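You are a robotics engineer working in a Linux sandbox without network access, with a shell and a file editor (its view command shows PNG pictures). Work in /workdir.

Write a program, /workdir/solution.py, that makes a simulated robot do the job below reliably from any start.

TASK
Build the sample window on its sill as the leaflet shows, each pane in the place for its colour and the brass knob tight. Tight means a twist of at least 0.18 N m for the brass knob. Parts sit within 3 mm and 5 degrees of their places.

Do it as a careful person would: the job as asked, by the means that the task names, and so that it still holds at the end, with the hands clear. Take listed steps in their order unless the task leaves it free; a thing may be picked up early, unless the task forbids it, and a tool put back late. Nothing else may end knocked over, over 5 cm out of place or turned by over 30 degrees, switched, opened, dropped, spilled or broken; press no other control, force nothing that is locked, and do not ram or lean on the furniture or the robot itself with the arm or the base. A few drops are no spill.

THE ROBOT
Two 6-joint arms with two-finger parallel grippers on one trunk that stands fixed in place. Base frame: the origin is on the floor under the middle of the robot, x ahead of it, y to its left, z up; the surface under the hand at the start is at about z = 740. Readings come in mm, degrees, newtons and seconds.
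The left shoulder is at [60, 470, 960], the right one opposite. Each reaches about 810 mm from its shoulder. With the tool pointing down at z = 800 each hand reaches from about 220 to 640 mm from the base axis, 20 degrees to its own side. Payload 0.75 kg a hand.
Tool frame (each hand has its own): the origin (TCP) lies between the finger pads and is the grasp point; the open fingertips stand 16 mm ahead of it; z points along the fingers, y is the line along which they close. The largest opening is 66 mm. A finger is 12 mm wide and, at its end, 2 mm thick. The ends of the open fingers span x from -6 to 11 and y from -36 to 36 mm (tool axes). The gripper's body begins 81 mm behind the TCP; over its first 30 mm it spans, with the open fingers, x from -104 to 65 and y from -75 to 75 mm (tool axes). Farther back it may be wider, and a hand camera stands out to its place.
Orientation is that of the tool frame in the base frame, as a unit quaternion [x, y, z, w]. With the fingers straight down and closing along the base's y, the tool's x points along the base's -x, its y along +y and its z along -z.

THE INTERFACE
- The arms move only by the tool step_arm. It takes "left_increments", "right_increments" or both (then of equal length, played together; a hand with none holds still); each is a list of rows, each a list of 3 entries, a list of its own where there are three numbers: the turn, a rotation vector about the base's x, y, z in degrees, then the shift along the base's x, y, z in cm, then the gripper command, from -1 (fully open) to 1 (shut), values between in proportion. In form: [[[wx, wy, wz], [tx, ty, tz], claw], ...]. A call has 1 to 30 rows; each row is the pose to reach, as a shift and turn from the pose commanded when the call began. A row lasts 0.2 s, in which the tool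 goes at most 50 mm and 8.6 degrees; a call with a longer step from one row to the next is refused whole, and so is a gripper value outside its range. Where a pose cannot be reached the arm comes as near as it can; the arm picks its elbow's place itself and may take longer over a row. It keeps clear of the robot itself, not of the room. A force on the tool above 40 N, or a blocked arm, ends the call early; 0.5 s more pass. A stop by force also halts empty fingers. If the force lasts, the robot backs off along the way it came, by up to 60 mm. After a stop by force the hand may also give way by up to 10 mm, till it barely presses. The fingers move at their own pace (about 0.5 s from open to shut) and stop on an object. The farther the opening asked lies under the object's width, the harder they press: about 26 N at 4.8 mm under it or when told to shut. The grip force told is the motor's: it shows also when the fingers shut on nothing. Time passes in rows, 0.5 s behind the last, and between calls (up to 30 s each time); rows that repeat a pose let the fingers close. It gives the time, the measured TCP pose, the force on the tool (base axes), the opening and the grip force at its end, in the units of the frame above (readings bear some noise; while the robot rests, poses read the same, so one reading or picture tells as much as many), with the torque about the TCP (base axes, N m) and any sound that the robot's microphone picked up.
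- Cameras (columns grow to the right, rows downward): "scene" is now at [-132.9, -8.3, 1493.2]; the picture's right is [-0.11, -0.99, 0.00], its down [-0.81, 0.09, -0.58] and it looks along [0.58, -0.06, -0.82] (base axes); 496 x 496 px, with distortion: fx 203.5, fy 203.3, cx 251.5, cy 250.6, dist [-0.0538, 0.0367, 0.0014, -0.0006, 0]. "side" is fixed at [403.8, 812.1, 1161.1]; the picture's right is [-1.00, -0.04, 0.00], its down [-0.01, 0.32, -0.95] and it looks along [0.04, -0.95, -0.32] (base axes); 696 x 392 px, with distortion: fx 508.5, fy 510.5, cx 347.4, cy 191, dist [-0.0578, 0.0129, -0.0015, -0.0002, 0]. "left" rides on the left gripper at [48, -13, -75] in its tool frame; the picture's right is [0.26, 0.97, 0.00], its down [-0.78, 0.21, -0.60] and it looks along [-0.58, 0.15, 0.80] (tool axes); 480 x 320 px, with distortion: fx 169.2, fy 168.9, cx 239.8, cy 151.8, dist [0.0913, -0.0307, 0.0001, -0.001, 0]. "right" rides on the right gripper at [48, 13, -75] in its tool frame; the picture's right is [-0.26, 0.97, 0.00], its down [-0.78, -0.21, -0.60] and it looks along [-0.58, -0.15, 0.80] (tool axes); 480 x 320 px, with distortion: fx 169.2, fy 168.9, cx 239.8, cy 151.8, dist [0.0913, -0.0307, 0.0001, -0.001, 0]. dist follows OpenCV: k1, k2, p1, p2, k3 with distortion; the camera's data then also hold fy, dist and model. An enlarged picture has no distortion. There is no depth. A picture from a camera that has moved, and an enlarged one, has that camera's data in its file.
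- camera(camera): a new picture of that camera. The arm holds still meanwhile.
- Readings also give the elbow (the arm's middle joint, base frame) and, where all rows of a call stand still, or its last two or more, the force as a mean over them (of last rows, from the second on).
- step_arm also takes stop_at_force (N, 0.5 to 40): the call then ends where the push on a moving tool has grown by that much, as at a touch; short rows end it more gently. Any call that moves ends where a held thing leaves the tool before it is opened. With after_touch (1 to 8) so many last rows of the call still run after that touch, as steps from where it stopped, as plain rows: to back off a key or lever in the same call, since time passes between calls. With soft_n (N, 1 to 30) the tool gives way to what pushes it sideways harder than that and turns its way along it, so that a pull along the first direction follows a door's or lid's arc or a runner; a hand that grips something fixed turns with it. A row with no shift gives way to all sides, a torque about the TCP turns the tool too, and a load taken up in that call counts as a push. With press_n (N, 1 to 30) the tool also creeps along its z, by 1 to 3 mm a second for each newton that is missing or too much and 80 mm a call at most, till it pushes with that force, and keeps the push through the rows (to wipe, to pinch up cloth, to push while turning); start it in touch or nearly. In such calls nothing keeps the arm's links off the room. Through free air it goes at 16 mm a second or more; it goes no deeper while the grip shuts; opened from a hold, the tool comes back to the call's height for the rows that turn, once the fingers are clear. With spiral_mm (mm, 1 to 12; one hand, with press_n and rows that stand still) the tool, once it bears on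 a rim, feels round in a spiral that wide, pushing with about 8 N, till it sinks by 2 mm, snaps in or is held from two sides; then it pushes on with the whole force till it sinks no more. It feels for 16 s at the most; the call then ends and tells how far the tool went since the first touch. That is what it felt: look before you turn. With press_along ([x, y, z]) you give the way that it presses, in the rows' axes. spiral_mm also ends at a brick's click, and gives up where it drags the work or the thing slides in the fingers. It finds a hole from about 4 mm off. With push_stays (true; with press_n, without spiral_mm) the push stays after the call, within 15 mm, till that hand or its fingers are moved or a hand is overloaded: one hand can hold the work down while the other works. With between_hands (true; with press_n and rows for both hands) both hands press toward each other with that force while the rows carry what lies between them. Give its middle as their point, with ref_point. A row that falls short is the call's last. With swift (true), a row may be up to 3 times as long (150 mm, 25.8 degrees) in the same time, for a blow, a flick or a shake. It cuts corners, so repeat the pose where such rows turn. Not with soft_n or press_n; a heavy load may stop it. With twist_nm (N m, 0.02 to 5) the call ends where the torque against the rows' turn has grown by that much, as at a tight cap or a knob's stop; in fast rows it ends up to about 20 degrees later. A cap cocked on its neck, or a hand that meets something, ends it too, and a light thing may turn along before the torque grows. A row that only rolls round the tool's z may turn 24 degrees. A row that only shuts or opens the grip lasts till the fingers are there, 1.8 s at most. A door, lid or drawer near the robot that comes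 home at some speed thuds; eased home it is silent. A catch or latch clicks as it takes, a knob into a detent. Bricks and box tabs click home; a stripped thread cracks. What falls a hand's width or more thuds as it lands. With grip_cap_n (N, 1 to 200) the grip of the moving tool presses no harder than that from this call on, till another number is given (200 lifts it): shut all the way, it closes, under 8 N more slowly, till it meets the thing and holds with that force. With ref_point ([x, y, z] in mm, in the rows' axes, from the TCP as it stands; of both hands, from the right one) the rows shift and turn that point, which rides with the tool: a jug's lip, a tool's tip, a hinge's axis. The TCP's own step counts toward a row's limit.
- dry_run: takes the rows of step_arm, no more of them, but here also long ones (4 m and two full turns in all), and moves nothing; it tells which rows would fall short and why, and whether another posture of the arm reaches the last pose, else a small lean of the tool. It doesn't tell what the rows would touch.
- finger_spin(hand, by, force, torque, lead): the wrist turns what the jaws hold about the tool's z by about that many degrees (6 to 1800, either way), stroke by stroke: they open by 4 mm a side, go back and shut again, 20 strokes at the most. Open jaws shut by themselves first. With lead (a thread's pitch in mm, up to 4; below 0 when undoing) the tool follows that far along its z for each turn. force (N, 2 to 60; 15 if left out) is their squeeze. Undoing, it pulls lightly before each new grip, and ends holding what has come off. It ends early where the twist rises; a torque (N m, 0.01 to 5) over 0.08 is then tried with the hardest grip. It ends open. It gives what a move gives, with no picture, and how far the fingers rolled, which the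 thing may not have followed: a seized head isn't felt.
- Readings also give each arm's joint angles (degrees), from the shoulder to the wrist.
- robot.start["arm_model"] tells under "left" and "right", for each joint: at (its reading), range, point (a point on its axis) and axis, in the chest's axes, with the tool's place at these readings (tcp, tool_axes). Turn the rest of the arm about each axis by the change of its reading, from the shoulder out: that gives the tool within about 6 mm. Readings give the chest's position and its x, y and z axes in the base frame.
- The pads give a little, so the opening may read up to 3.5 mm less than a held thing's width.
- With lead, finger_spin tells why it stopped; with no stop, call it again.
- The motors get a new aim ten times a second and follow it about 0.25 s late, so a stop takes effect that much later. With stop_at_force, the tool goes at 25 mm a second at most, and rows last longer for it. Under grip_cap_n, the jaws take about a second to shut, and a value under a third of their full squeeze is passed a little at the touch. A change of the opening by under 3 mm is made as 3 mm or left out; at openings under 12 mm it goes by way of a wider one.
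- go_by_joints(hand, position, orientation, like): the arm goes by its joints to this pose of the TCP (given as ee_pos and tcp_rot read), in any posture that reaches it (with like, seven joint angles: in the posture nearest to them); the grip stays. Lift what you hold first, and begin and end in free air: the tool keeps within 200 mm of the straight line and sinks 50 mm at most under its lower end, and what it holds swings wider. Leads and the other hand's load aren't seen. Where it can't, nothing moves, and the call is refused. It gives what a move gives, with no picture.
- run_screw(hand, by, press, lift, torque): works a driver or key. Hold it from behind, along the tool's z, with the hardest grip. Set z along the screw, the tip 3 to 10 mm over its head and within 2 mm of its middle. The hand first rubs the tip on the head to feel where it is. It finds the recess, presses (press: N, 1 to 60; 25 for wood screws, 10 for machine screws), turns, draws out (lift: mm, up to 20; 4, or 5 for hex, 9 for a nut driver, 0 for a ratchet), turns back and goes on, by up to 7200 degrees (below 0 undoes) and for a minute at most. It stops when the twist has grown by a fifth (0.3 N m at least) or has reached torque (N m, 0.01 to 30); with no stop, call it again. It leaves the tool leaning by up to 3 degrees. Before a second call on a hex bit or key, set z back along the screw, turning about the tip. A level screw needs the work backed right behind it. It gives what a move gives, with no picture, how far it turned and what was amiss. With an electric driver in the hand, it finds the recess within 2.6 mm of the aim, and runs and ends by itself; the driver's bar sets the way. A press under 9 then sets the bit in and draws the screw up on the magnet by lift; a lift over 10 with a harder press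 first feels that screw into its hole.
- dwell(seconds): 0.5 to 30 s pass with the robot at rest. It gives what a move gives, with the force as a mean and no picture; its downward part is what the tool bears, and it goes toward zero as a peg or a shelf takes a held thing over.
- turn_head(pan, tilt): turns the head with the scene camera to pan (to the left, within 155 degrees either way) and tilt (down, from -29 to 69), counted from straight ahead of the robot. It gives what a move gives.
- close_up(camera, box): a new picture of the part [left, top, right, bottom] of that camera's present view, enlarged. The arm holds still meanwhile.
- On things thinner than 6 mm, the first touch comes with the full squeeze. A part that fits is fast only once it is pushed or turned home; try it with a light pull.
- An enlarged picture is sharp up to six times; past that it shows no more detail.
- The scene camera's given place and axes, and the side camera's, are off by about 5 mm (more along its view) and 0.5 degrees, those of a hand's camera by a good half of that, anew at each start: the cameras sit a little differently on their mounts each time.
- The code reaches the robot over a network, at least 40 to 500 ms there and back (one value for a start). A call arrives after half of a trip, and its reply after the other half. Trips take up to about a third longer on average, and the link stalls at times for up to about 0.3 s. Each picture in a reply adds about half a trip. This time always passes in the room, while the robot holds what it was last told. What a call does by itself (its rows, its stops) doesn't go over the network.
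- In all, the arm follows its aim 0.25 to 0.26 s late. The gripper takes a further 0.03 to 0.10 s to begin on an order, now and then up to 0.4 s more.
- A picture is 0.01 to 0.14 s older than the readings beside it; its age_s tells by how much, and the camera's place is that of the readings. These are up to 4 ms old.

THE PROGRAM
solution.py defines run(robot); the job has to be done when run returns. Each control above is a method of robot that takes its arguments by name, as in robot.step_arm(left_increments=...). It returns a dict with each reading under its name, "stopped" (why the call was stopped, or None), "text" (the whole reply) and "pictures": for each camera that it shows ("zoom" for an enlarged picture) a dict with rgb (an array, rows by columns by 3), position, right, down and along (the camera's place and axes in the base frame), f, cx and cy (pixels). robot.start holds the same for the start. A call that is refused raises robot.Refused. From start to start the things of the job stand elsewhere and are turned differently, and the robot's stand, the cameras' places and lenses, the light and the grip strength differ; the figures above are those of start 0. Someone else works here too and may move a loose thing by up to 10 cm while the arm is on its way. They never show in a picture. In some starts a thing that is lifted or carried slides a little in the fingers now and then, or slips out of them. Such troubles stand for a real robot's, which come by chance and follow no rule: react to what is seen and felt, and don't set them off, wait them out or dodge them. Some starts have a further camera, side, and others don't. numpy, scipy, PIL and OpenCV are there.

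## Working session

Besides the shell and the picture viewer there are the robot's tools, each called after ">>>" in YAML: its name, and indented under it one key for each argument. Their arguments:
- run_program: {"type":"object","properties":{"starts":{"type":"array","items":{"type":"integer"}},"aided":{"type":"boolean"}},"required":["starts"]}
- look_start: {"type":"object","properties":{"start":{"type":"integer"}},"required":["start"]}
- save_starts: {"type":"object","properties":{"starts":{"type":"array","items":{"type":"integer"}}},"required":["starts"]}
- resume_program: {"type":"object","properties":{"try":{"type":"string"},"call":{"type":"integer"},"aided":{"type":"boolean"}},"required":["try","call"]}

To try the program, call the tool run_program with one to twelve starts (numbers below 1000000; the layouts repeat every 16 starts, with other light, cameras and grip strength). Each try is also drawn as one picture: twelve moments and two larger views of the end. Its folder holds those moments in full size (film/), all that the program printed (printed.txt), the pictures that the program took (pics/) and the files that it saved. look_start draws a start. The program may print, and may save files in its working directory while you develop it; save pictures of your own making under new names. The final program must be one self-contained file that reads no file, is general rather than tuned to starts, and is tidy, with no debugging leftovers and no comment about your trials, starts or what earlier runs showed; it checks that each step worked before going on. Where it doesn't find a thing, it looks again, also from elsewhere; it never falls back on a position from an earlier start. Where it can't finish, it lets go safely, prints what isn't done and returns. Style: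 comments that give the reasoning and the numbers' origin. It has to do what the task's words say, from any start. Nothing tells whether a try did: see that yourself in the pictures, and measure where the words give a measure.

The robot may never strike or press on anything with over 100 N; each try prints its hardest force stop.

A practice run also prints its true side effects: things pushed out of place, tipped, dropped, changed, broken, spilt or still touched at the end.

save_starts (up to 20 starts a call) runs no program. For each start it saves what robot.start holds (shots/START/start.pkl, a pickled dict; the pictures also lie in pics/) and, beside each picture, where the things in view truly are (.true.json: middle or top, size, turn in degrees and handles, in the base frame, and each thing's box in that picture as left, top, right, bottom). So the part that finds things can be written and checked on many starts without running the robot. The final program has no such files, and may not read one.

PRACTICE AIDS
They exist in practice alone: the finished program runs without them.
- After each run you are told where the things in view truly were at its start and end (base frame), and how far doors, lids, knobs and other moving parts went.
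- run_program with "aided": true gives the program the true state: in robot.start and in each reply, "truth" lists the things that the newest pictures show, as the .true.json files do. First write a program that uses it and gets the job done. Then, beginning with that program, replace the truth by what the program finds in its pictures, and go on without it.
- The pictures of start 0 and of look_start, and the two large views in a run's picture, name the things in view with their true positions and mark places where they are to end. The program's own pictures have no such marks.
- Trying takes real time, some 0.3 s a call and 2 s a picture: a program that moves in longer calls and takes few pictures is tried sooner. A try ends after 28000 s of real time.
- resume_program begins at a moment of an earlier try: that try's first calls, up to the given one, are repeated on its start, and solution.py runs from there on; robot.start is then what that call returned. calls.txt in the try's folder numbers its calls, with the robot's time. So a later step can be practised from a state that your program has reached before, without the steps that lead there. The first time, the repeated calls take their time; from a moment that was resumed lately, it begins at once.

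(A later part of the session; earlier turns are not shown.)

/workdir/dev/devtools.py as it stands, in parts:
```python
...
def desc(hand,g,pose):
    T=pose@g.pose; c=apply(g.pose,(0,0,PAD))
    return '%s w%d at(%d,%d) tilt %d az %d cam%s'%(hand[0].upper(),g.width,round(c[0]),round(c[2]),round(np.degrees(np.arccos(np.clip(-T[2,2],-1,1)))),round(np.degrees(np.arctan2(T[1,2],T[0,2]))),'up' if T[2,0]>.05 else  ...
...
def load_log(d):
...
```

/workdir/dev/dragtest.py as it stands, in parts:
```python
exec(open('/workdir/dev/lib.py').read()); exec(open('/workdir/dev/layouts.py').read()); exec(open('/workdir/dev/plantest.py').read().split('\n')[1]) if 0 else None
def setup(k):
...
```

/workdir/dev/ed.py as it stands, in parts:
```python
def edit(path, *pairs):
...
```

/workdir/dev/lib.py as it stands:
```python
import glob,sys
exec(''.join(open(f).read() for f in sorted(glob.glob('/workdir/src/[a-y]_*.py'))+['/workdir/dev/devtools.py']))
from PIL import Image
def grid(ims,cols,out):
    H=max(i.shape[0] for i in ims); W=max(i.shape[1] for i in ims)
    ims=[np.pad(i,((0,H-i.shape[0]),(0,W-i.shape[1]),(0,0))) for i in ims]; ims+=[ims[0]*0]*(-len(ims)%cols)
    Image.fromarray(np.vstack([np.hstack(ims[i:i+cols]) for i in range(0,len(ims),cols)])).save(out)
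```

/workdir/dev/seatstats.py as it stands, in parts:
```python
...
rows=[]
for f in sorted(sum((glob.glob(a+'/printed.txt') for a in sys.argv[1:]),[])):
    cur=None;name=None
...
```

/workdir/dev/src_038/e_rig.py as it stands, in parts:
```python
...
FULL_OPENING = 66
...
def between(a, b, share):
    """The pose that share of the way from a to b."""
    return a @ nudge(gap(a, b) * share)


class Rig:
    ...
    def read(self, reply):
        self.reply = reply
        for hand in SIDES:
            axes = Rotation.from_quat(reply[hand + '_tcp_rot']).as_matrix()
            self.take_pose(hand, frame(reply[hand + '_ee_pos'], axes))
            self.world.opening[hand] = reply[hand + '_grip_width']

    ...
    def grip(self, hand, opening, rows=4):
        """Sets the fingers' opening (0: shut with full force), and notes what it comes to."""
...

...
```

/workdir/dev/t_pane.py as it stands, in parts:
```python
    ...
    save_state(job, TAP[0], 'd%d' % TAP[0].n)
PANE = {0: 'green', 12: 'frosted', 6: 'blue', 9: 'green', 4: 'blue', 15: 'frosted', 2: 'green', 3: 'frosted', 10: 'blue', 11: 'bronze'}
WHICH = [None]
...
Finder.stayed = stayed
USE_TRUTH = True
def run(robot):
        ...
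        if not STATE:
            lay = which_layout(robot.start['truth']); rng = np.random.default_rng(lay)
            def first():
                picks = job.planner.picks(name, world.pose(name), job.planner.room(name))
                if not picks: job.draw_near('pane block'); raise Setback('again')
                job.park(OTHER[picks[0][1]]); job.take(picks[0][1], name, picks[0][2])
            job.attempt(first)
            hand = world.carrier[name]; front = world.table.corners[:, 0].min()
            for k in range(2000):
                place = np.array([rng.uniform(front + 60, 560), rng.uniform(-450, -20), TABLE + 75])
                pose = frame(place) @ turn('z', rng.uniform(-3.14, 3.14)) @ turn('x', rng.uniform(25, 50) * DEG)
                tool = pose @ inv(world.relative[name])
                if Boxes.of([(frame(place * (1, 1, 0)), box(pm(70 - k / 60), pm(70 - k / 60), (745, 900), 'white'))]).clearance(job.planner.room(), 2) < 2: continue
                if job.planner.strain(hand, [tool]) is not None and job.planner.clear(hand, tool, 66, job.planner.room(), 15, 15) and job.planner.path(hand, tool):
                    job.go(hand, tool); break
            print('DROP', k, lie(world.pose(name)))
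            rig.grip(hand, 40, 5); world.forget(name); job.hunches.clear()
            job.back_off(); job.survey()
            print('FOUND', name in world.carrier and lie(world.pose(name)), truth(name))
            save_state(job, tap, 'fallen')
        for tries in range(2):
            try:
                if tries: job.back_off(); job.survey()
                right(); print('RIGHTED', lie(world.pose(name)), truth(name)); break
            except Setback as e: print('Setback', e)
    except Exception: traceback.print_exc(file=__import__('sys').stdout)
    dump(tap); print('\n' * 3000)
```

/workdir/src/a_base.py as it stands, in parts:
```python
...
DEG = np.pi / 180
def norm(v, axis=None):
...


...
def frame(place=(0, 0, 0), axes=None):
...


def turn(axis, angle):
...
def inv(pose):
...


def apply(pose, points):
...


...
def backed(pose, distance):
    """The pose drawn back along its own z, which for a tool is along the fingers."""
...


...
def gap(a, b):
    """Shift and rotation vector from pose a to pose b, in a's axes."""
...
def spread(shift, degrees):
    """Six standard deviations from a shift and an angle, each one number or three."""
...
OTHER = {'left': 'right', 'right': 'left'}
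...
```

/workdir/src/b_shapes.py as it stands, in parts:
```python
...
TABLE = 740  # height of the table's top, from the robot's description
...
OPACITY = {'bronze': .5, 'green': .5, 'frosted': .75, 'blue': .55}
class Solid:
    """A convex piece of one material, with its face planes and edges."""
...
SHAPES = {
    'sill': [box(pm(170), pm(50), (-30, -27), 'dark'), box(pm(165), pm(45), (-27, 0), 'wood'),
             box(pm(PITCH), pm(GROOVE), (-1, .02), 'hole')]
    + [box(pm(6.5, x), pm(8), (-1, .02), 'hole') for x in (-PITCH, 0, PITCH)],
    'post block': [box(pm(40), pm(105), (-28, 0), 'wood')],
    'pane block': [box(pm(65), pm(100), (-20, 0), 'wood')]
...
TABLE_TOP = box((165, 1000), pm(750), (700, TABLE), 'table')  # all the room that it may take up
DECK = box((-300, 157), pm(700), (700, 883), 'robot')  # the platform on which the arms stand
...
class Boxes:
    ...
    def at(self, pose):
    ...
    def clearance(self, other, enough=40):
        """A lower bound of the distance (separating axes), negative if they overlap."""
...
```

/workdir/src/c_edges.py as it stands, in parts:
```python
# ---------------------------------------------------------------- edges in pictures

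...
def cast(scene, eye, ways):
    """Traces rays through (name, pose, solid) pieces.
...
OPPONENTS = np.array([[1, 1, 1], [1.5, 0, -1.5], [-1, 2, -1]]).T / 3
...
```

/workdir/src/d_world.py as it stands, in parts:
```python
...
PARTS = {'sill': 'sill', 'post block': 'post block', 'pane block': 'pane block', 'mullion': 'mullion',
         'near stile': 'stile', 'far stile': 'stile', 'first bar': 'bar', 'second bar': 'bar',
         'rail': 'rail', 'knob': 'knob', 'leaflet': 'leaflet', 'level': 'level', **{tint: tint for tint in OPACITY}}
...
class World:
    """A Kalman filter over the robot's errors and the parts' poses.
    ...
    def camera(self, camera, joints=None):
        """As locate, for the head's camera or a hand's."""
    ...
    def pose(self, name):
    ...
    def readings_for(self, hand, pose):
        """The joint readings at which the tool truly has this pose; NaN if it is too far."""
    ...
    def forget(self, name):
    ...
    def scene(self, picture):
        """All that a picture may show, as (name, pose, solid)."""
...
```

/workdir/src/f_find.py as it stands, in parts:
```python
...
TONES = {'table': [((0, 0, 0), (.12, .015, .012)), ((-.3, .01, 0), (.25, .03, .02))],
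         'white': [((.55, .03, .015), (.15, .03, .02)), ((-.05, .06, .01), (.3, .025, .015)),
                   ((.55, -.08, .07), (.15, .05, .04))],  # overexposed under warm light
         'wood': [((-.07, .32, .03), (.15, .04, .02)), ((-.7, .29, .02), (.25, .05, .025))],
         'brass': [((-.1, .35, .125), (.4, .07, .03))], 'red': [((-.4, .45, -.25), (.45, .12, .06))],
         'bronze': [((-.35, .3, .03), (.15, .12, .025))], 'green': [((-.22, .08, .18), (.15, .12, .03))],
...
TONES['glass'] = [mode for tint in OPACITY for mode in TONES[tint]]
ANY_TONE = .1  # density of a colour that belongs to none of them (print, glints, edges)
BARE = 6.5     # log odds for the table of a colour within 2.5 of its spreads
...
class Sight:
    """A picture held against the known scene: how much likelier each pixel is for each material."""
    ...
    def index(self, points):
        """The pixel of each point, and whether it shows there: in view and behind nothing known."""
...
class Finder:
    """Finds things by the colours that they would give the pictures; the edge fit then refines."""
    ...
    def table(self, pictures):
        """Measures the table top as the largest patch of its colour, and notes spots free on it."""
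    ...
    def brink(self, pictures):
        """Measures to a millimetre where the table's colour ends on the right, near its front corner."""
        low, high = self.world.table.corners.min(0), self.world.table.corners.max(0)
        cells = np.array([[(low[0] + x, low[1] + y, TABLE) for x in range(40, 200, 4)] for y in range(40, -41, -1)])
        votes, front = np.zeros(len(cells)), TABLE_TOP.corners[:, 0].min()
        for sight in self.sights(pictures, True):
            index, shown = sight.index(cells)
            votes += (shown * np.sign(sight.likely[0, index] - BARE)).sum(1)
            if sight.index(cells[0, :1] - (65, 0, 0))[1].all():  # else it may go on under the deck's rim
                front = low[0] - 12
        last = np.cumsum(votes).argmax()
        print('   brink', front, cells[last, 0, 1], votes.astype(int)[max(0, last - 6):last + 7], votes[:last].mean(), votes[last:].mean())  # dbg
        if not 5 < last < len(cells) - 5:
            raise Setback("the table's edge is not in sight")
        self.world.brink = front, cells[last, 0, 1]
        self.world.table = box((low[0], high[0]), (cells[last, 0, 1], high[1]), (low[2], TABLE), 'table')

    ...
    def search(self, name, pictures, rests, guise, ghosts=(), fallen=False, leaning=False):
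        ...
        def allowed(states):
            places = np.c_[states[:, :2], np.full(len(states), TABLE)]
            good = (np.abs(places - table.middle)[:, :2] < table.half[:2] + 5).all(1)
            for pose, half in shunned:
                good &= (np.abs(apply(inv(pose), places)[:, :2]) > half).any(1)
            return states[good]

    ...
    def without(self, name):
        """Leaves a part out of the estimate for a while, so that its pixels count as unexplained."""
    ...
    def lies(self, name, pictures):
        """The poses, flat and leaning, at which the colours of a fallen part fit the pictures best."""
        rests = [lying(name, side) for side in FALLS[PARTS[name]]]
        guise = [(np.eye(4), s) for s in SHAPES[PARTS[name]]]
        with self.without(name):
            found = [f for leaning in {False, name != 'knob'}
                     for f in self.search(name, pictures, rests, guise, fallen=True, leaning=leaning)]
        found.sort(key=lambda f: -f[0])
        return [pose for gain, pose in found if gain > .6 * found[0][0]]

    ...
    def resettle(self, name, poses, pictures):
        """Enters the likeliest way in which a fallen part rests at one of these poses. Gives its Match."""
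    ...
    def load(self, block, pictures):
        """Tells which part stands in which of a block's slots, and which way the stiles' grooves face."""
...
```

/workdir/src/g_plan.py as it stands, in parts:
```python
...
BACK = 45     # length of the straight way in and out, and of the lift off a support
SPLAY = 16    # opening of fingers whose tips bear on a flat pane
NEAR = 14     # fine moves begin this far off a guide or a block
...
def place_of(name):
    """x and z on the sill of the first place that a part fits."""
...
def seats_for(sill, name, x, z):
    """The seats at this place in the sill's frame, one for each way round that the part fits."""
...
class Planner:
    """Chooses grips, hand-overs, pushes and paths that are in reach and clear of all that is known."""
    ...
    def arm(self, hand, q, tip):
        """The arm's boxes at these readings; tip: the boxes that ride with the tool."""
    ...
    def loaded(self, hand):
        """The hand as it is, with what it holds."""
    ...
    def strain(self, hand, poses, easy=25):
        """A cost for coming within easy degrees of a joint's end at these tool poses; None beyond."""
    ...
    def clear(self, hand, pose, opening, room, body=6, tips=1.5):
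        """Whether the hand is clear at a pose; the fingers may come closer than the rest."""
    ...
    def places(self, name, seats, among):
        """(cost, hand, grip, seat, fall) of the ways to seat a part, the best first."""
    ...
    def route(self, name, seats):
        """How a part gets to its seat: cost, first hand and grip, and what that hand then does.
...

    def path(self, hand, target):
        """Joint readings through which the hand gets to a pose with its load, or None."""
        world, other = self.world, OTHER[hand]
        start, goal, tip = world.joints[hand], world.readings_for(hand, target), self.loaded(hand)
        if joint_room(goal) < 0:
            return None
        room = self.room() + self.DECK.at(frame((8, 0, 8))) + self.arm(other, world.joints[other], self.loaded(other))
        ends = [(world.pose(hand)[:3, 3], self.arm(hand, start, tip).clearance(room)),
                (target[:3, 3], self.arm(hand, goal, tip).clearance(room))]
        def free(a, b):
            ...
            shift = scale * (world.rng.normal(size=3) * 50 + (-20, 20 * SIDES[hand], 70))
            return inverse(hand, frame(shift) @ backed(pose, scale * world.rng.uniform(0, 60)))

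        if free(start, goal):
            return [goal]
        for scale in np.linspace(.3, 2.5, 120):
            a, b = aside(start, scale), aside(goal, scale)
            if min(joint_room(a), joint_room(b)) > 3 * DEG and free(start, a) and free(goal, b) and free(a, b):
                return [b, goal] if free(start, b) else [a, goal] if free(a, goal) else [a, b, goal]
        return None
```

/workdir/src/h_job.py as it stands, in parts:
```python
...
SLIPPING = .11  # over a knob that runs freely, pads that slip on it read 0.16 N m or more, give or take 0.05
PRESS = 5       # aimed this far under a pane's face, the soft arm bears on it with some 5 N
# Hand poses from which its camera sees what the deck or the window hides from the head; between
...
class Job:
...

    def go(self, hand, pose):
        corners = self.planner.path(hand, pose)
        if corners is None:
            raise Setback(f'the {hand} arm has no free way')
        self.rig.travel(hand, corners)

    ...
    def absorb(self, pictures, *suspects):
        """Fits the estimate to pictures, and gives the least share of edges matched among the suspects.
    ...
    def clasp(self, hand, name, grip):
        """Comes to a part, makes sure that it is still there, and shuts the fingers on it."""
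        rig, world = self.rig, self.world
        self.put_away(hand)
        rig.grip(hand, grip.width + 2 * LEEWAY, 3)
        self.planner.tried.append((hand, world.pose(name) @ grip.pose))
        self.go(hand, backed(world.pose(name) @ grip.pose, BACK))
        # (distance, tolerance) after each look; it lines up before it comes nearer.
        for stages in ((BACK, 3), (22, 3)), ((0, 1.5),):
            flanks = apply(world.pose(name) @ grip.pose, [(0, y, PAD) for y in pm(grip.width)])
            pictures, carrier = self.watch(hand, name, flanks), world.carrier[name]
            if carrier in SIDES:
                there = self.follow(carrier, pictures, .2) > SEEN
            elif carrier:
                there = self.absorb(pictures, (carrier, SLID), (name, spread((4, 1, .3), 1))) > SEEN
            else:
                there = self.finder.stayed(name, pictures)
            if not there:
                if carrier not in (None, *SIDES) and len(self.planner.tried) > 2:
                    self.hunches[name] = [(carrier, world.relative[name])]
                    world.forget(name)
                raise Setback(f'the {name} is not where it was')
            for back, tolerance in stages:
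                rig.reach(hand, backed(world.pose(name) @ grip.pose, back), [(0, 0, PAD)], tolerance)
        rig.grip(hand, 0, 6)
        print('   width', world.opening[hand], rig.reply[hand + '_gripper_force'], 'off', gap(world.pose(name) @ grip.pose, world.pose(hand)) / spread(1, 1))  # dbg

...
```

```bash
cd /workdir; cat > /tmp/t.py <<'E'
exec(open('/workdir/dev/lib.py').read())
import re
for s,name in ((128,'green'),(137,'green'),(140,'green'),(132,'blue'),(134,'blue'),(143,'frosted')):
    d='runs/040_start%d'%s; L=load_log(d)
    for k in map(int,re.findall(r'RECOVER look (\d+)',open(d+'/printed.txt').read())):
        lk=L['looks'][k]; w=World(); b=dict(lk['before']); b['table']=Solid(b['table'],'table'); vars(w).update(b); w.absorb(lk['pictures']); P=w.pose(name); w.forget(name)
        pts=apply(P,[(x,0,z) for x in range(-40,41,10) for z in range(-24,25,8)]); rows=[]
        for p in lk['pictures']:
            sg=Sight(w,p,False); i,sh=sg.index(pts)
            if sh.sum()<30 or not sg.usable: continue
            small=cv2.resize(p['rgb'].astype(np.float32),tuple(sg.size.tolist()),interpolation=cv2.INTER_AREA); t=np.log(small.reshape(-1,3)+6)@OPPONENTS
            known=cast(w.scene(p),sg.camera[:3,3],sg.ways)[1]; t-=np.median(t[known==0],0)
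            rows.append(p['camera'][0]+str(np.round(np.median(t[i[sh]],0),2)))
        print(s,name,k,' '.join(rows),'%.2f'%lk['out'][name][1],flush=True)
E
python3 /tmp/t.py
```

```text
128 green 47 s[-0.07 -0.03  0.09] r[-0.03 -0.03  0.09] s[-0.09 -0.03  0.09] 0.90
128 green 49 s[-0.14 -0.03  0.1 ] r[-0.15 -0.03  0.1 ] r[-0.09 -0.02  0.1 ] s[-0.11 -0.03  0.1 ] s[-0.14 -0.03  0.1 ] r[-0.09 -0.02  0.09] 0.83
128 green 51 s[-0.16 -0.03  0.1 ] r[-0.16 -0.03  0.11] r[-0.11 -0.02  0.1 ] s[-0.12 -0.03  0.1 ] s[-0.16 -0.03  0.1 ] r[-0.12 -0.01  0.1 ] 0.78
137 green 49 s[-0.04 -0.03  0.09] r[-0.03 -0.03  0.1 ] s[-0.06 -0.03  0.09] 0.75
137 green 64 s[-0.04 -0.03  0.09] s[-0.07 -0.03  0.09] 0.70
140 green 48 s[-0.04 -0.03  0.09] r[-0.06 -0.02  0.09] s[-0.09 -0.02  0.08] 0.83
140 green 50 s[-0.13 -0.03  0.1 ] r[-0.14 -0.03  0.1 ] r[-0.04 -0.    0.01] s[-0.09 -0.03  0.1 ] s[-0.13 -0.03  0.1 ] r[-0.05 -0.    0.01] 0.81
132 blue 54 s[-0.06 -0.15 -0.03] r[-0.06 -0.16 -0.03] s[-0.08 -0.14 -0.03] 0.86
132 blue 56 s[-0.06 -0.15 -0.03] r[-0.11 -0.16 -0.03] r[-0.11 -0.15 -0.03] s[-0.04 -0.16 -0.03] s[-0.05 -0.15 -0.03] r[-0.1  -0.15 -0.03] 0.84
132 blue 58 s[-0.08 -0.15 -0.03] r[-0.13 -0.16 -0.04] r[-0.08 -0.15 -0.03] s[-0.04 -0.15 -0.03] s[-0.07 -0.15 -0.03] r[-0.07 -0.09 -0.02] 0.84
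134 blue 56 s[-0.07 -0.15 -0.04] r[-0.07 -0.15 -0.03] s[-0.06 -0.14 -0.03] r[-0.   -0.15 -0.02] 0.86
134 blue 58 s[-0.07 -0.15 -0.03] r[-0.09 -0.15 -0.03] r[-0.07 -0.15 -0.03] s[-0.05 -0.16 -0.03] s[-0.06 -0.15 -0.03] r[-0.05 -0.14 -0.03] 0.88
134 blue 60 s[-0.08 -0.14 -0.03] r[-0.08 -0.15 -0.03] r[-0.09 -0.14 -0.02] s[-0.04 -0.15 -0.03] s[-0.08 -0.14 -0.03] r[-0.09 -0.14 -0.02] 0.85
143 frosted 66 s[ 0.3 -0.   0. ] r[ 0.25 -0.    0.  ] s[0.23 0.   0.  ] 0.83
143 frosted 68 s[0.22 0.   0.  ] r[0.23 0.   0.  ] r[0.01 0.   0.  ] s[0.3  0.   0.01] s[0.22 0.   0.  ] r[0.01 0.   0.  ] 0.79
```

```bash
cd /workdir; grep -n -B3 -A3 "no free way" runs/040_start134/printed.txt | cut -c1-150 | head -30; python3 - <<'E'
exec(open('/workdir/dev/lib.py').read())
for d in ('040_start137','039_start121','040_start128'):
    st=pickle.load(open('runs/%s/state_fallen.pkl'%d,'rb')); print(d,st['table'].min(0),st['table'].max(0), st['world']['scene_camera'][:3,3])
E
```

```text
137-   reconsider blue 2.4(443 0.68) 2.1(456 0.69) 2.3(458 0.69) 0.5(193 0.50) 0.4(194 0.51)
138-  look 75 (#149) 0.3s s r r blue 443 0.68, far stile 32 0.61, knob 25 0.89, mullion 112 0.76, near stile 85 0.88, post block 325 0.81, right 456 0
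139-  look 76 (#149) 0.3s s r r blue 455 0.69, far stile 33 0.60, knob 25 0.89, mullion 112 0.76, near stile 84 0.89, post block 325 0.81, right 468 0
140:Setback the left arm has no free way
141-  look 77 (#158) 0.1s s s s blue 32 0.67, bronze 55 0.62, far stile 35 0.93, first bar 36 0.75, frosted 55 0.59, green 57 0.59, knob 29 0.92, mull
142-   search sill 6.5 0.34
143-  look 78 (#158) 0.3s s s s blue 30 0.84, bronze 55 0.62, far stile 35 0.93, first bar 36 0.75, frosted 55 0.59, green 57 0.59, knob 29 0.91, mull
--
169-   reconsider blue 2.3(467 0.66) 2.3(445 0.67) 2.1(451 0.66) 0.5(194 0.50) 0.6(196 0.50)
170-  look 96 (#164) 0.2s s r r blue 467 0.66, far stile 37 0.64, knob 23 0.86, mullion 115 0.81, near stile 85 0.88, post block 333 0.82, right 479 0
171-  look 97 (#164) 0.2s s r r blue 467 0.64, far stile 37 0.64, knob 23 0.86, mullion 115 0.81, near stile 85 0.88, post block 333 0.82, right 479 0
172:Setback the left arm has no free way
173-
174-
175-
040_start137 [ 270. -740.  720.] [980. 530. 740.] [-125.9   -0.  1502.2]
039_start121 [ 270. -740.  720.] [990. 530. 740.] [-125.9   -0.2 1502.2]
040_start128 [ 280. -650.  720.] [990. 630. 740.] [-125.2   -0.1 1501.3]
```

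```bash
cd /workdir; cat > /tmp/t.py <<'E'
exec(open('/workdir/dev/lib.py').read())
import re
def world_at(lk):
    w=World(); b=dict(lk['before']); b['table']=Solid(b['table'],'table'); vars(w).update(b); return w
for s,name in ((134,'blue'),(132,'blue'),(143,'frosted')):
    d='runs/040_start%d'%s; L=load_log(d); txt=open(d+'/printed.txt').read()
    k=int(re.findall(r'look (\d+) \(',txt[:txt.index('arm has no free way')])[-1]); k0=int(re.findall(r'RECOVER look (\d+)',txt)[-1])
    w0=world_at(L['looks'][k0]); w0.absorb(L['looks'][k0]['pictures']); r=Planner(w0).route(name,seats_for(w0.pose('sill'),name,*place_of(name)))
    _,hand,g,(act,pose,taken)=r; w=world_at(L['looks'][k]); P=Planner(w); h=OTHER[hand]
    print(s,'meeting off',gap(pose,w.pose(name))/spread(1,1),desc(h,taken,w.pose(name)),'giver',desc(hand,g,w.pose(name)))
    target=backed(w.pose(name)@taken.pose,BACK); goal=w.readings_for(h,target); tip=P.loaded(h)
    room=P.room()+P.DECK.at(frame((8,0,8)))+P.arm(hand,w.joints[hand],P.loaded(hand))
    print('  start',w.joints[h]/DEG,'goal',goal/DEG,'clear goal',P.arm(h,goal,tip).clearance(room),'vs other arm',P.arm(h,goal,tip).clearance(P.arm(hand,w.joints[hand],P.loaded(hand))),'path',P.path(h,target) is not None)
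    print('  ',[int(P.arm(h,q,tip).clearance(room)) for q in np.linspace(w.joints[h],goal,25)])
E
python3 /tmp/t.py
```

```text
134 meeting off [-6.82 -3.45 -0.77  0.43 -0.68  0.4 ] L w5 at(0,-28) tilt 81 az -102 camdn giver R w5 at(-42,-28) tilt 81 az 70 camup
  start [ 13.58 -25.71 111.67 -25.58  82.39  72.07] goal [-34.11  27.64  90.07 -90.04  66.04 140.79] clear goal 30.499999914140616 vs other arm 30.499999914140616 path True
   [40, 40, 40, 40, 40, 40, 40, 40, 40, 40, 40, 40, 40, 40, 40, 40, 40, 40, 40, 40, 40, 29, 23, 26, 30]
132 meeting off [ 0.84  3.67 -3.25  0.17  0.56  0.4 ] L w5 at(21,-28) tilt 43 az -37 camdn giver R w5 at(-21,28) tilt 49 az 126 camdn
  start [ 12.64 -24.98 111.21 -23.88  82.9   72.27] goal [-77.38  18.71  83.84  38.35  47.81 -42.11] clear goal 30.49999151404231 vs other arm 30.49999151404231 path True
   [40, 40, 40, 40, 40, 40, 40, 40, 40, 40, 40, 40, 40, 40, 40, 40, 40, 40, 40, 40, 40, 40, 9, -5, 30]
143 meeting off [-0.54  4.25 -1.08  0.42  0.4   0.16] L w5 at(21,-28) tilt 56 az -27 camup giver R w5 at(0,28) tilt 41 az 115 camdn
  start [ 13.19 -24.44 110.44 -26.45  83.32  70.49] goal [-82.84  19.57  91.37  63.37  51.03 113.9 ] clear goal 30.499999992452217 vs other arm 30.499999992452217 path True
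   [40, 40, 40, 40, 40, 40, 40, 40, 40, 40, 40, 40, 40, 40, 40, 40, 40, 40, 40, 40, 40, 30, 12, -8, 30]
```

```bash
cd /workdir; sed -i 's/    target=backed/    w.opening[h]=taken.width+15.5; target=backed/' /tmp/t.py; cat >> /tmp/t.py <<'E'
    print('   paths',[P.path(h,target) is not None for _ in range(6)], 'start clear',P.arm(h,w.joints[h],tip).clearance(room))
E
python3 /tmp/t.py; sed -n 130,141p runs/040_start134/printed.txt | cut -c1-120; sed -n 145,152p runs/040_start134/calls.txt | cut -c1-200
```

```text
134 meeting off [-6.82 -3.45 -0.77  0.43 -0.68  0.4 ] L w5 at(0,-28) tilt 81 az -102 camdn giver R w5 at(-42,-28) tilt 81 az 70 camup
  start [ 13.58 -25.71 111.67 -25.58  82.39  72.07] goal [-34.11  27.64  90.07 -90.04  66.04 140.79] clear goal 7.499999914140563 vs other arm 7.499999914140563 path False
   [40, 40, 40, 40, 40, 40, 40, 40, 40, 40, 40, 40, 40, 40, 40, 40, 40, 40, 40, 40, 40, 29, 10, 3, 7]
   paths [True, False, True, False, False, False] start clear 40
132 meeting off [ 0.84  3.67 -3.25  0.17  0.56  0.4 ] L w5 at(21,-28) tilt 43 az -37 camdn giver R w5 at(-21,28) tilt 49 az 126 camdn
  start [ 12.64 -24.98 111.21 -23.88  82.9   72.27] goal [-77.38  18.71  83.84  38.35  47.81 -42.11] clear goal 7.499991514042499 vs other arm 7.499991514042499 path False
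   [40, 40, 40, 40, 40, 40, 40, 40, 40, 40, 40, 40, 40, 40, 40, 40, 40, 40, 40, 40, 40, 40, 30, 2, 7]
   paths [False, False, False, False, False, False] start clear 40
143 meeting off [-0.54  4.25 -1.08  0.42  0.4   0.16] L w5 at(21,-28) tilt 56 az -27 camup giver R w5 at(0,28) tilt 41 az 115 camdn
  start [ 13.19 -24.44 110.44 -26.45  83.32  70.49] goal [-82.84  19.57  91.37  63.37  51.03 113.9 ] clear goal 7.499999992452202 vs other arm 7.499999992452202 path True
   [40, 40, 40, 40, 40, 40, 40, 40, 40, 40, 40, 40, 40, 40, 40, 40, 40, 40, 40, 40, 40, 30, 22, 1, 7]
   paths [False, True, False, False, True, True] start clear 40
  look 69 (#143) 0.1s s r r blue 415 0.65, right 430 0.66
TAKEN (array([ 322.48, -538.01,  789.06]), 'yaw 158', 'flat 1.000') [([322.0, -535.0, 789.0], 158.0, 90)]
  look 70 (#149) 0.3s s r r blue 443 0.68, far stile 32 0.61, knob 25 0.89, mullion 112 0.76, near stile 85 0.88, post b
  look 71 (#149) 0.3s s r r blue 456 0.69, far stile 31 0.63, knob 25 0.89, mullion 112 0.76, near stile 84 0.89, post b
  look 72 (#149) 0.3s s r r blue 458 0.69, far stile 31 0.63, knob 25 0.89, mullion 112 0.76, near stile 84 0.89, post b
  look 73 (#149) 0.3s s r r blue 193 0.50, far stile 31 0.64, knob 25 0.89, mullion 112 0.77, near stile 84 0.89, post b
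  look 74 (#149) 0.4s s r r blue 194 0.51, far stile 31 0.64, knob 25 0.88, mullion 111 0.76, near stile 84 0.89, post b
   reconsider blue 2.4(443 0.68) 2.1(456 0.69) 2.3(458 0.69) 0.5(193 0.50) 0.4(194 0.51)
  look 75 (#149) 0.3s s r r blue 443 0.68, far stile 32 0.61, knob 25 0.89, mullion 112 0.76, near stile 85 0.88, post b
  look 76 (#149) 0.3s s r r blue 455 0.69, far stile 33 0.60, knob 25 0.89, mullion 112 0.76, near stile 84 0.89, post b
Setback the left arm has no free way
  look 77 (#158) 0.1s s s s blue 32 0.67, bronze 55 0.62, far stile 35 0.93, first bar 36 0.75, frosted 55 0.59, green 5
145 343.0 s step_arm
146 345.8 s step_arm
147 346.0 s close_up
148 346.2 s close_up
149 346.4 s close_up
150 350.9 s step_arm
151 355.2 s step_arm
152 355.3 s close_up
```

```bash
cd /workdir; cat > /tmp/e.py <<'E'
exec(open('/workdir/dev/ed.py').read())
edit('f_find.py',("ANY_TONE = .1 ","""FLAT_TONES = {'bronze': (-.11, .07, -.02), 'green': (-.1, -.03, .095),
              'blue': (-.07, -.15, -.03), 'frosted': (.25, 0, 0)}  # flat on the table, the panes are paler
TONES.update({f'fallen {tint}': TONES[tint] + [(mean, (.07, .012, .01))] for tint, mean in FLAT_TONES.items()})
ANY_TONE = .1 """),
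("""        guise = [(np.eye(4), s) for s in SHAPES[PARTS[name]]]
        with self.without(name):""","""        guise = [(np.eye(4), Solid(s.corners, f'fallen {name}') if name in OPACITY else s) for s in SHAPES[PARTS[name]]]
        with self.without(name):"""),
("""            good = (np.abs(places - table.middle)[:, :2] < table.half[:2] + 5).all(1)
""","""            good = (np.abs(places - table.middle)[:, :2] < table.half[:2] + 5).all(1)
            good &= (places[:, 0] < 780) | (not fallen)  # beyond all reach, and the wall looks like bronze
"""),
("""        votes, front = np.zeros(len(cells)), TABLE_TOP.corners[:, 0].min()
""","""        votes = np.zeros(len(cells))
"""),
("""            if sight.index(cells[0, :1] - (65, 0, 0))[1].all():  # else it may go on under the deck's rim
                front = low[0] - 12
""",""),
("""        last = np.cumsum(votes).argmax()
""","""        last, eye, rim = np.cumsum(votes).argmax(), self.world.scene_camera[:3, 3], DECK.corners.max(0)
        hidden = eye[0] + (rim - eye)[0] * (TABLE - eye[2]) / (rim - eye)[2]  # by the deck, up to this x
        front = low[0] - 12 if low[0] > hidden + 25 else TABLE_TOP.corners[:, 0].min()
"""))
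edit('g_plan.py',("SPLAY = 16 ","SPLAY = 26 "),("    def path(self, hand, target):","    def path(self, hand, target, again=True):"),
("""else [a, b, goal]
        return None
""","""else [a, b, goal]
        # Fingers that end on both sides of a part have to come along their own length.
        before = again and self.path(hand, backed(target, BACK), False)
        return before + [goal] if before and free(before[-1], goal) else None
"""))
edit('h_job.py',("PRESS = 5       # aimed this far under a pane's face, the soft arm bears on it with some 5 N","PRESS = 6       # aimed this far under a pane's face, the soft arm bears on it with 5 to 15 N"))
E
python3 /tmp/e.py; sed -n 76,82p src/b_shapes.py; python3 /tmp/t.py | grep paths; cat > dev/flattest.py <<'E'
exec(open('/workdir/dev/lib.py').read())
import re
def world_at(lk):
    w=World(); b=dict(lk['before']); b['table']=Solid(b['table'],'table'); vars(w).update(b); return w
cases=[('039_start112','bronze',49,(350,-387,69)),('039_start118','bronze',46,(314,-396,72)),('039_start124','bronze',50,(384,-362,-29))]
for s,name in ((128,'green'),(137,'green'),(140,'green'),(132,'blue'),(134,'blue'),(143,'frosted')):
    for k,x,y,a in re.findall(r'RECOVER look (\d+) \[\(\[([-\d.]+), ([-\d.]+), [\d.]+\], ([-\d.]+)',open('runs/040_start%d/printed.txt'%s).read()): cases.append(('040_start%d'%s,name,int(k),(float(x),float(y),float(a))))
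for d,name,k,tr in cases[int(sys.argv[1])::2]:
    lk=load_log('runs/'+d)['looks'][k]; w=world_at(lk); w.forget(name); F=Finder(w); t=time.time()
    pics=lk['pictures']; poses=F.lies(name,pics[:5] if d[:3]=='039' else pics[:-2]); m=F.resettle(name,poses,pics)
    p=w.pose(name) if name in w.carrier else np.eye(4)
    print('RES',d,name,k,tr,p[:3,3],'yaw %.0f flat %.3f share %.2f n %d %.0fs'%(np.arctan2(p[1,0],p[0,0])/DEG%180,abs(p[2,1]),m.share,len(poses),time.time()-t),flush=True)
E
(python3 dev/flattest.py 0 > /tmp/f0.txt 2>&1 &); python3 dev/flattest.py 1 > /tmp/f1.txt 2>&1; sleep 10; cat /tmp/f0.txt /tmp/f1.txt | grep -v "search"
```

```text
             lathe(0, [(7, 6), (13.9, 9.2), (13.9, 20.4), (10.5, 23.2)], 'brass')],
    'level': [box(pm(225), pm(11), (0, 52), 'red')],
    'leaflet': [loft([(pm(210), pm(96), 0), (pm(210), (73, 77), 245)], 'white')],
}
for tint in OPACITY:
    SHAPES[tint] = [loft([(pm(53), pm(2.5), -36), (pm(55.5), pm(2.5), -33.5),
                          (pm(55.5), pm(2.5), 33.5), (pm(53), pm(2.5), 36)], tint)]
   paths [True, False, True, False, False, False] start clear 40
   paths [False, False, False, False, False, False] start clear 40
   paths [False, True, False, True, True, True] start clear 40
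   reconsider bronze 2.8(83 0.93) 2.8(84 0.93) 2.8(85 0.92) 2.8(84 0.92)
RES 039_start112 bronze 49 (350, -387, 69) [ 348.65 -390.52  741.57] yaw 69 flat 1.000 share 0.92 n 4 24s
   reconsider bronze 3.0(152 0.90) 3.1(188 0.83) 3.1(153 0.90) -0.6(232 0.20)
RES 039_start124 bronze 50 (384, -362, -29) [ 386.12 -362.57  741.7 ] yaw 151 flat 1.000 share 0.83 n 4 24s
   reconsider green 3.6(477 0.77) 3.5(479 0.77) 4.1(407 0.88) 3.4(477 0.77)
RES 040_start128 green 49 (346.0, -586.0, 50.0) [ 342.31 -591.57  741.48] yaw 50 flat 1.000 share 0.88 n 4 40s
   reconsider green 2.4(223 0.69) 2.4(225 0.69) 2.2(223 0.68)
RES 040_start137 green 49 (335.0, -458.0, 70.0) [ 339.79 -457.23  742.17] yaw 71 flat 1.000 share 0.69 n 3 22s
   reconsider green 2.7(128 0.86) 2.7(129 0.85)
RES 040_start140 green 48 (378.0, -400.0, 75.0) [ 383.22 -396.61  741.4 ] yaw 75 flat 1.000 share 0.85 n 2 34s
   reconsider blue 3.8(174 0.89) 3.5(181 0.86) 3.8(175 0.89)
RES 040_start132 blue 54 (402.0, -447.0, 3.0) [ 409.48 -447.55  741.56] yaw 3 flat 1.000 share 0.89 n 3 24s
   reconsider blue 4.4(469 0.84) 4.4(470 0.83) 4.3(471 0.83) 4.4(469 0.84)
RES 040_start132 blue 58 (342.0, -598.0, 19.0) [ 349.83 -597.5   743.01] yaw 20 flat 1.000 share 0.84 n 4 32s
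   reconsider blue 4.6(324 0.93) 4.6(332 0.91) 4.5(368 0.88) 4.5(367 0.89)
RES 040_start134 blue 58 (351.0, -407.0, 158.0) [ 351.08 -409.97  742.32] yaw 158 flat 1.000 share 0.91 n 4 33s
   reconsider frosted 2.9(186 0.78) 2.9(186 0.79) 3.0(161 0.87)
RES 040_start143 frosted 66 (373.0, -432.0, -15.0) [ 373.33 -431.7   741.69] yaw 165 flat 1.000 share 0.87 n 3 22s
   reconsider bronze 2.7(116 0.81) 2.3(116 0.80) 2.4(116 0.80) 2.6(116 0.80)
RES 039_start118 bronze 46 (314, -396, 72) [ 310.99 -397.71  742.28] yaw 72 flat 1.000 share 0.81 n 4 21s
   reconsider green 3.6(172 0.93) 3.6(171 0.93) 3.6(171 0.93)
RES 040_start128 green 47 (364.0, -367.0, 50.0) [ 363.   -371.77  741.06] yaw 50 flat 1.000 share 0.93 n 3 25s
   reconsider green 4.0(477 0.80) 4.0(480 0.80) 4.1(480 0.81) 4.1(480 0.81)
RES 040_start128 green 51 (344.0, -639.0, 51.0) [ 341.32 -644.64  742.05] yaw 50 flat 1.000 share 0.81 n 4 37s
   reconsider green 2.0(189 0.65) 2.2(181 0.70) 2.1(184 0.66) 1.9(191 0.64)
RES 040_start137 green 64 (335.0, -458.0, 70.0) [ 339.84 -457.11  741.97] yaw 71 flat 1.000 share 0.70 n 4 21s
   reconsider green 4.1(431 0.83) 3.8(442 0.80) 4.1(415 0.83) 4.0(423 0.82)
RES 040_start140 green 50 (406.0, -577.0, 75.0) [ 411.94 -574.61  741.38] yaw 76 flat 1.000 share 0.83 n 4 41s
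   reconsider blue 4.4(450 0.84) 4.3(450 0.82) 4.3(450 0.82) 4.3(450 0.82)
RES 040_start132 blue 56 (333.0, -581.0, 6.0) [ 341.11 -580.8   742.74] yaw 6 flat 1.000 share 0.84 n 4 26s
   reconsider blue 4.0(303 0.90) 4.0(314 0.88)
RES 040_start134 blue 56 (546.0, -381.0, 158.0) [ 546.63 -384.57  742.48] yaw 158 flat 1.000 share 0.90 n 2 24s
   reconsider blue 4.7(461 0.87) 4.7(461 0.86) 4.8(464 0.87) 4.7(461 0.86)
RES 040_start134 blue 60 (322.0, -535.0, 159.0) [ 321.61 -537.96  742.85] yaw 159 flat 1.000 share 0.87 n 4 31s
   reconsider frosted 
RES 040_start143 frosted 68 (372.0, -646.0, -15.0) [0. 0. 0.] yaw 0 flat 0.000 share 0.00 n 0 22s
```

```bash
cd /workdir; grep -B8 "RES 040_start143" /tmp/f0.txt /tmp/f1.txt | cut -c1-150; cat > /tmp/e.py <<'E'
exec(open('/workdir/dev/ed.py').read())
edit('g_plan.py',("    def path(self, hand, target, again=True):","    def path(self, hand, target):"),
("""        # Fingers that end on both sides of a part have to come along their own length.
        before = again and self.path(hand, backed(target, BACK), False)
        return before + [goal] if before and free(before[-1], goal) else None
""","""        return None
"""))
edit('h_job.py',("""    def go(self, hand, pose):
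        corners = self.planner.path(hand, pose)
""",'''    def go(self, hand, *poses):
        """Goes to the first of these poses to which there is a free way."""
        corners = next(filter(None, (self.planner.path(hand, pose) for pose in poses)), None)
'''),
("""        self.planner.tried.append((hand, world.pose(name) @ grip.pose))
        self.go(hand, backed(world.pose(name) @ grip.pose, BACK))
""","""        near, far = (backed(world.pose(name) @ grip.pose, distance) for distance in (BACK, 2 * BACK))
        self.planner.tried.append((hand, backed(near, -BACK)))
        # For a deep grip the fingers flank the part even at the near pose, and may find no way there.
        self.go(hand, near, *[far] * self.planner.clear(hand, far, FULL_OPENING, self.planner.room(), 15, 15))
"""))
E
python3 /tmp/e.py; sed -i 's/P.path(h,target) is not None for/P.path(h,backed(target,BACK)) is not None for/' /tmp/t.py; python3 /tmp/t.py | grep paths; grep -n "def clear" -A7 src/g_plan.py
```

```text
/tmp/f0.txt-RES 040_start134 blue 58 (351.0, -407.0, 158.0) [ 351.08 -409.97  742.32] yaw 158 flat 1.000 share 0.91 n 4 33s
/tmp/f0.txt-   search frosted 3.2 0.38
/tmp/f0.txt-   search frosted 1.0 0.38
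/tmp/f0.txt-   search frosted 2.3 0.23
/tmp/f0.txt-   search frosted 3.2 0.38
/tmp/f0.txt-   search frosted 3.1 0.38
/tmp/f0.txt-   search frosted 2.8 0.26
/tmp/f0.txt-   reconsider frosted 2.9(186 0.78) 2.9(186 0.79) 3.0(161 0.87)
/tmp/f0.txt:RES 040_start143 frosted 66 (373.0, -432.0, -15.0) [ 373.33 -431.7   741.69] yaw 165 flat 1.000 share 0.87 n 3 22s
--
/tmp/f1.txt-RES 040_start134 blue 60 (322.0, -535.0, 159.0) [ 321.61 -537.96  742.85] yaw 159 flat 1.000 share 0.87 n 4 31s
/tmp/f1.txt-   search frosted 1.4 0.36
/tmp/f1.txt-   search frosted 1.1 0.33
/tmp/f1.txt-   search frosted 1.2 0.17
/tmp/f1.txt-   search frosted 1.4 0.36
/tmp/f1.txt-   search frosted 1.5 0.36
/tmp/f1.txt-   search frosted 1.3 0.36
/tmp/f1.txt-   reconsider frosted 
/tmp/f1.txt:RES 040_start143 frosted 68 (372.0, -646.0, -15.0) [0. 0. 0.] yaw 0 flat 0.000 share 0.00 n 0 22s
   paths [True, True, True, True, True, True] start clear 40
   paths [True, True, True, True, True, True] start clear 40
   paths [True, True, True, True, True, True] start clear 40
194:    def clear(self, hand, pose, opening, room, body=6, tips=1.5):
195-        """Whether the hand is clear at a pose; the fingers may come closer than the rest."""
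196-        if self.fingers(opening).at(pose).clearance(room, tips) < tips - self.dare:
197-            return False
198-        forearm = self.LINKS[2].at(chain(hand, inverse(hand, pose))[2])
199-        return (self.BODY[hand].at(pose) + forearm).clearance(room, body) >= body
200-
201-    def grips(self, name):
```

```bash
cd /workdir; cat > /tmp/e.py <<'E'
exec(open('/workdir/dev/ed.py').read())
edit('h_job.py',("""        self.go(hand, near, *[far] * self.planner.clear(hand, far, FULL_OPENING, self.planner.room(), 15, 15))
""","""        roomy = self.planner.clear(hand, far, FULL_OPENING, self.planner.room(), 15, 15)
        self.go(hand, near, far if roomy else near)
"""))
edit('/workdir/dev/t_pane.py',("USE_TRUTH = True","USE_TRUTH = False"),
(("            for k in range(2000):","            print('DROP'"),'''            seat = seats_for(world.pose('sill'), name, x, z); a = world.pose(name); b = min((s.hover for s in seat), key=lambda h: norm(gap(a, h)[3:]))
            for k in range(200):
                pose = frame(rng.normal(size=3) * (25, 25, 10) + (-25, 0, 0)) @ between(a, b, rng.uniform(.25, .75)) @ turn('x', rng.normal() * .3); tool = pose @ inv(world.relative[name])
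                if job.planner.strain(hand, [tool]) is not None and job.planner.loaded(hand).at(tool).clearance(job.planner.room()) > 15 and job.planner.path(hand, tool):
                    job.go(hand, tool); break
'''),("; job.hunches.clear()",""),("for tries in range(2):","for tries in range(3):"),
("PANE = {","PANE = {1: 'frosted', 5: 'bronze', 8: 'blue', 13: 'frosted', 14: 'green', 7: 'bronze', "))
E
python3 /tmp/e.py; dev/mk.sh dev/t_pane.py 99
```

```text
2814 solution.py
```

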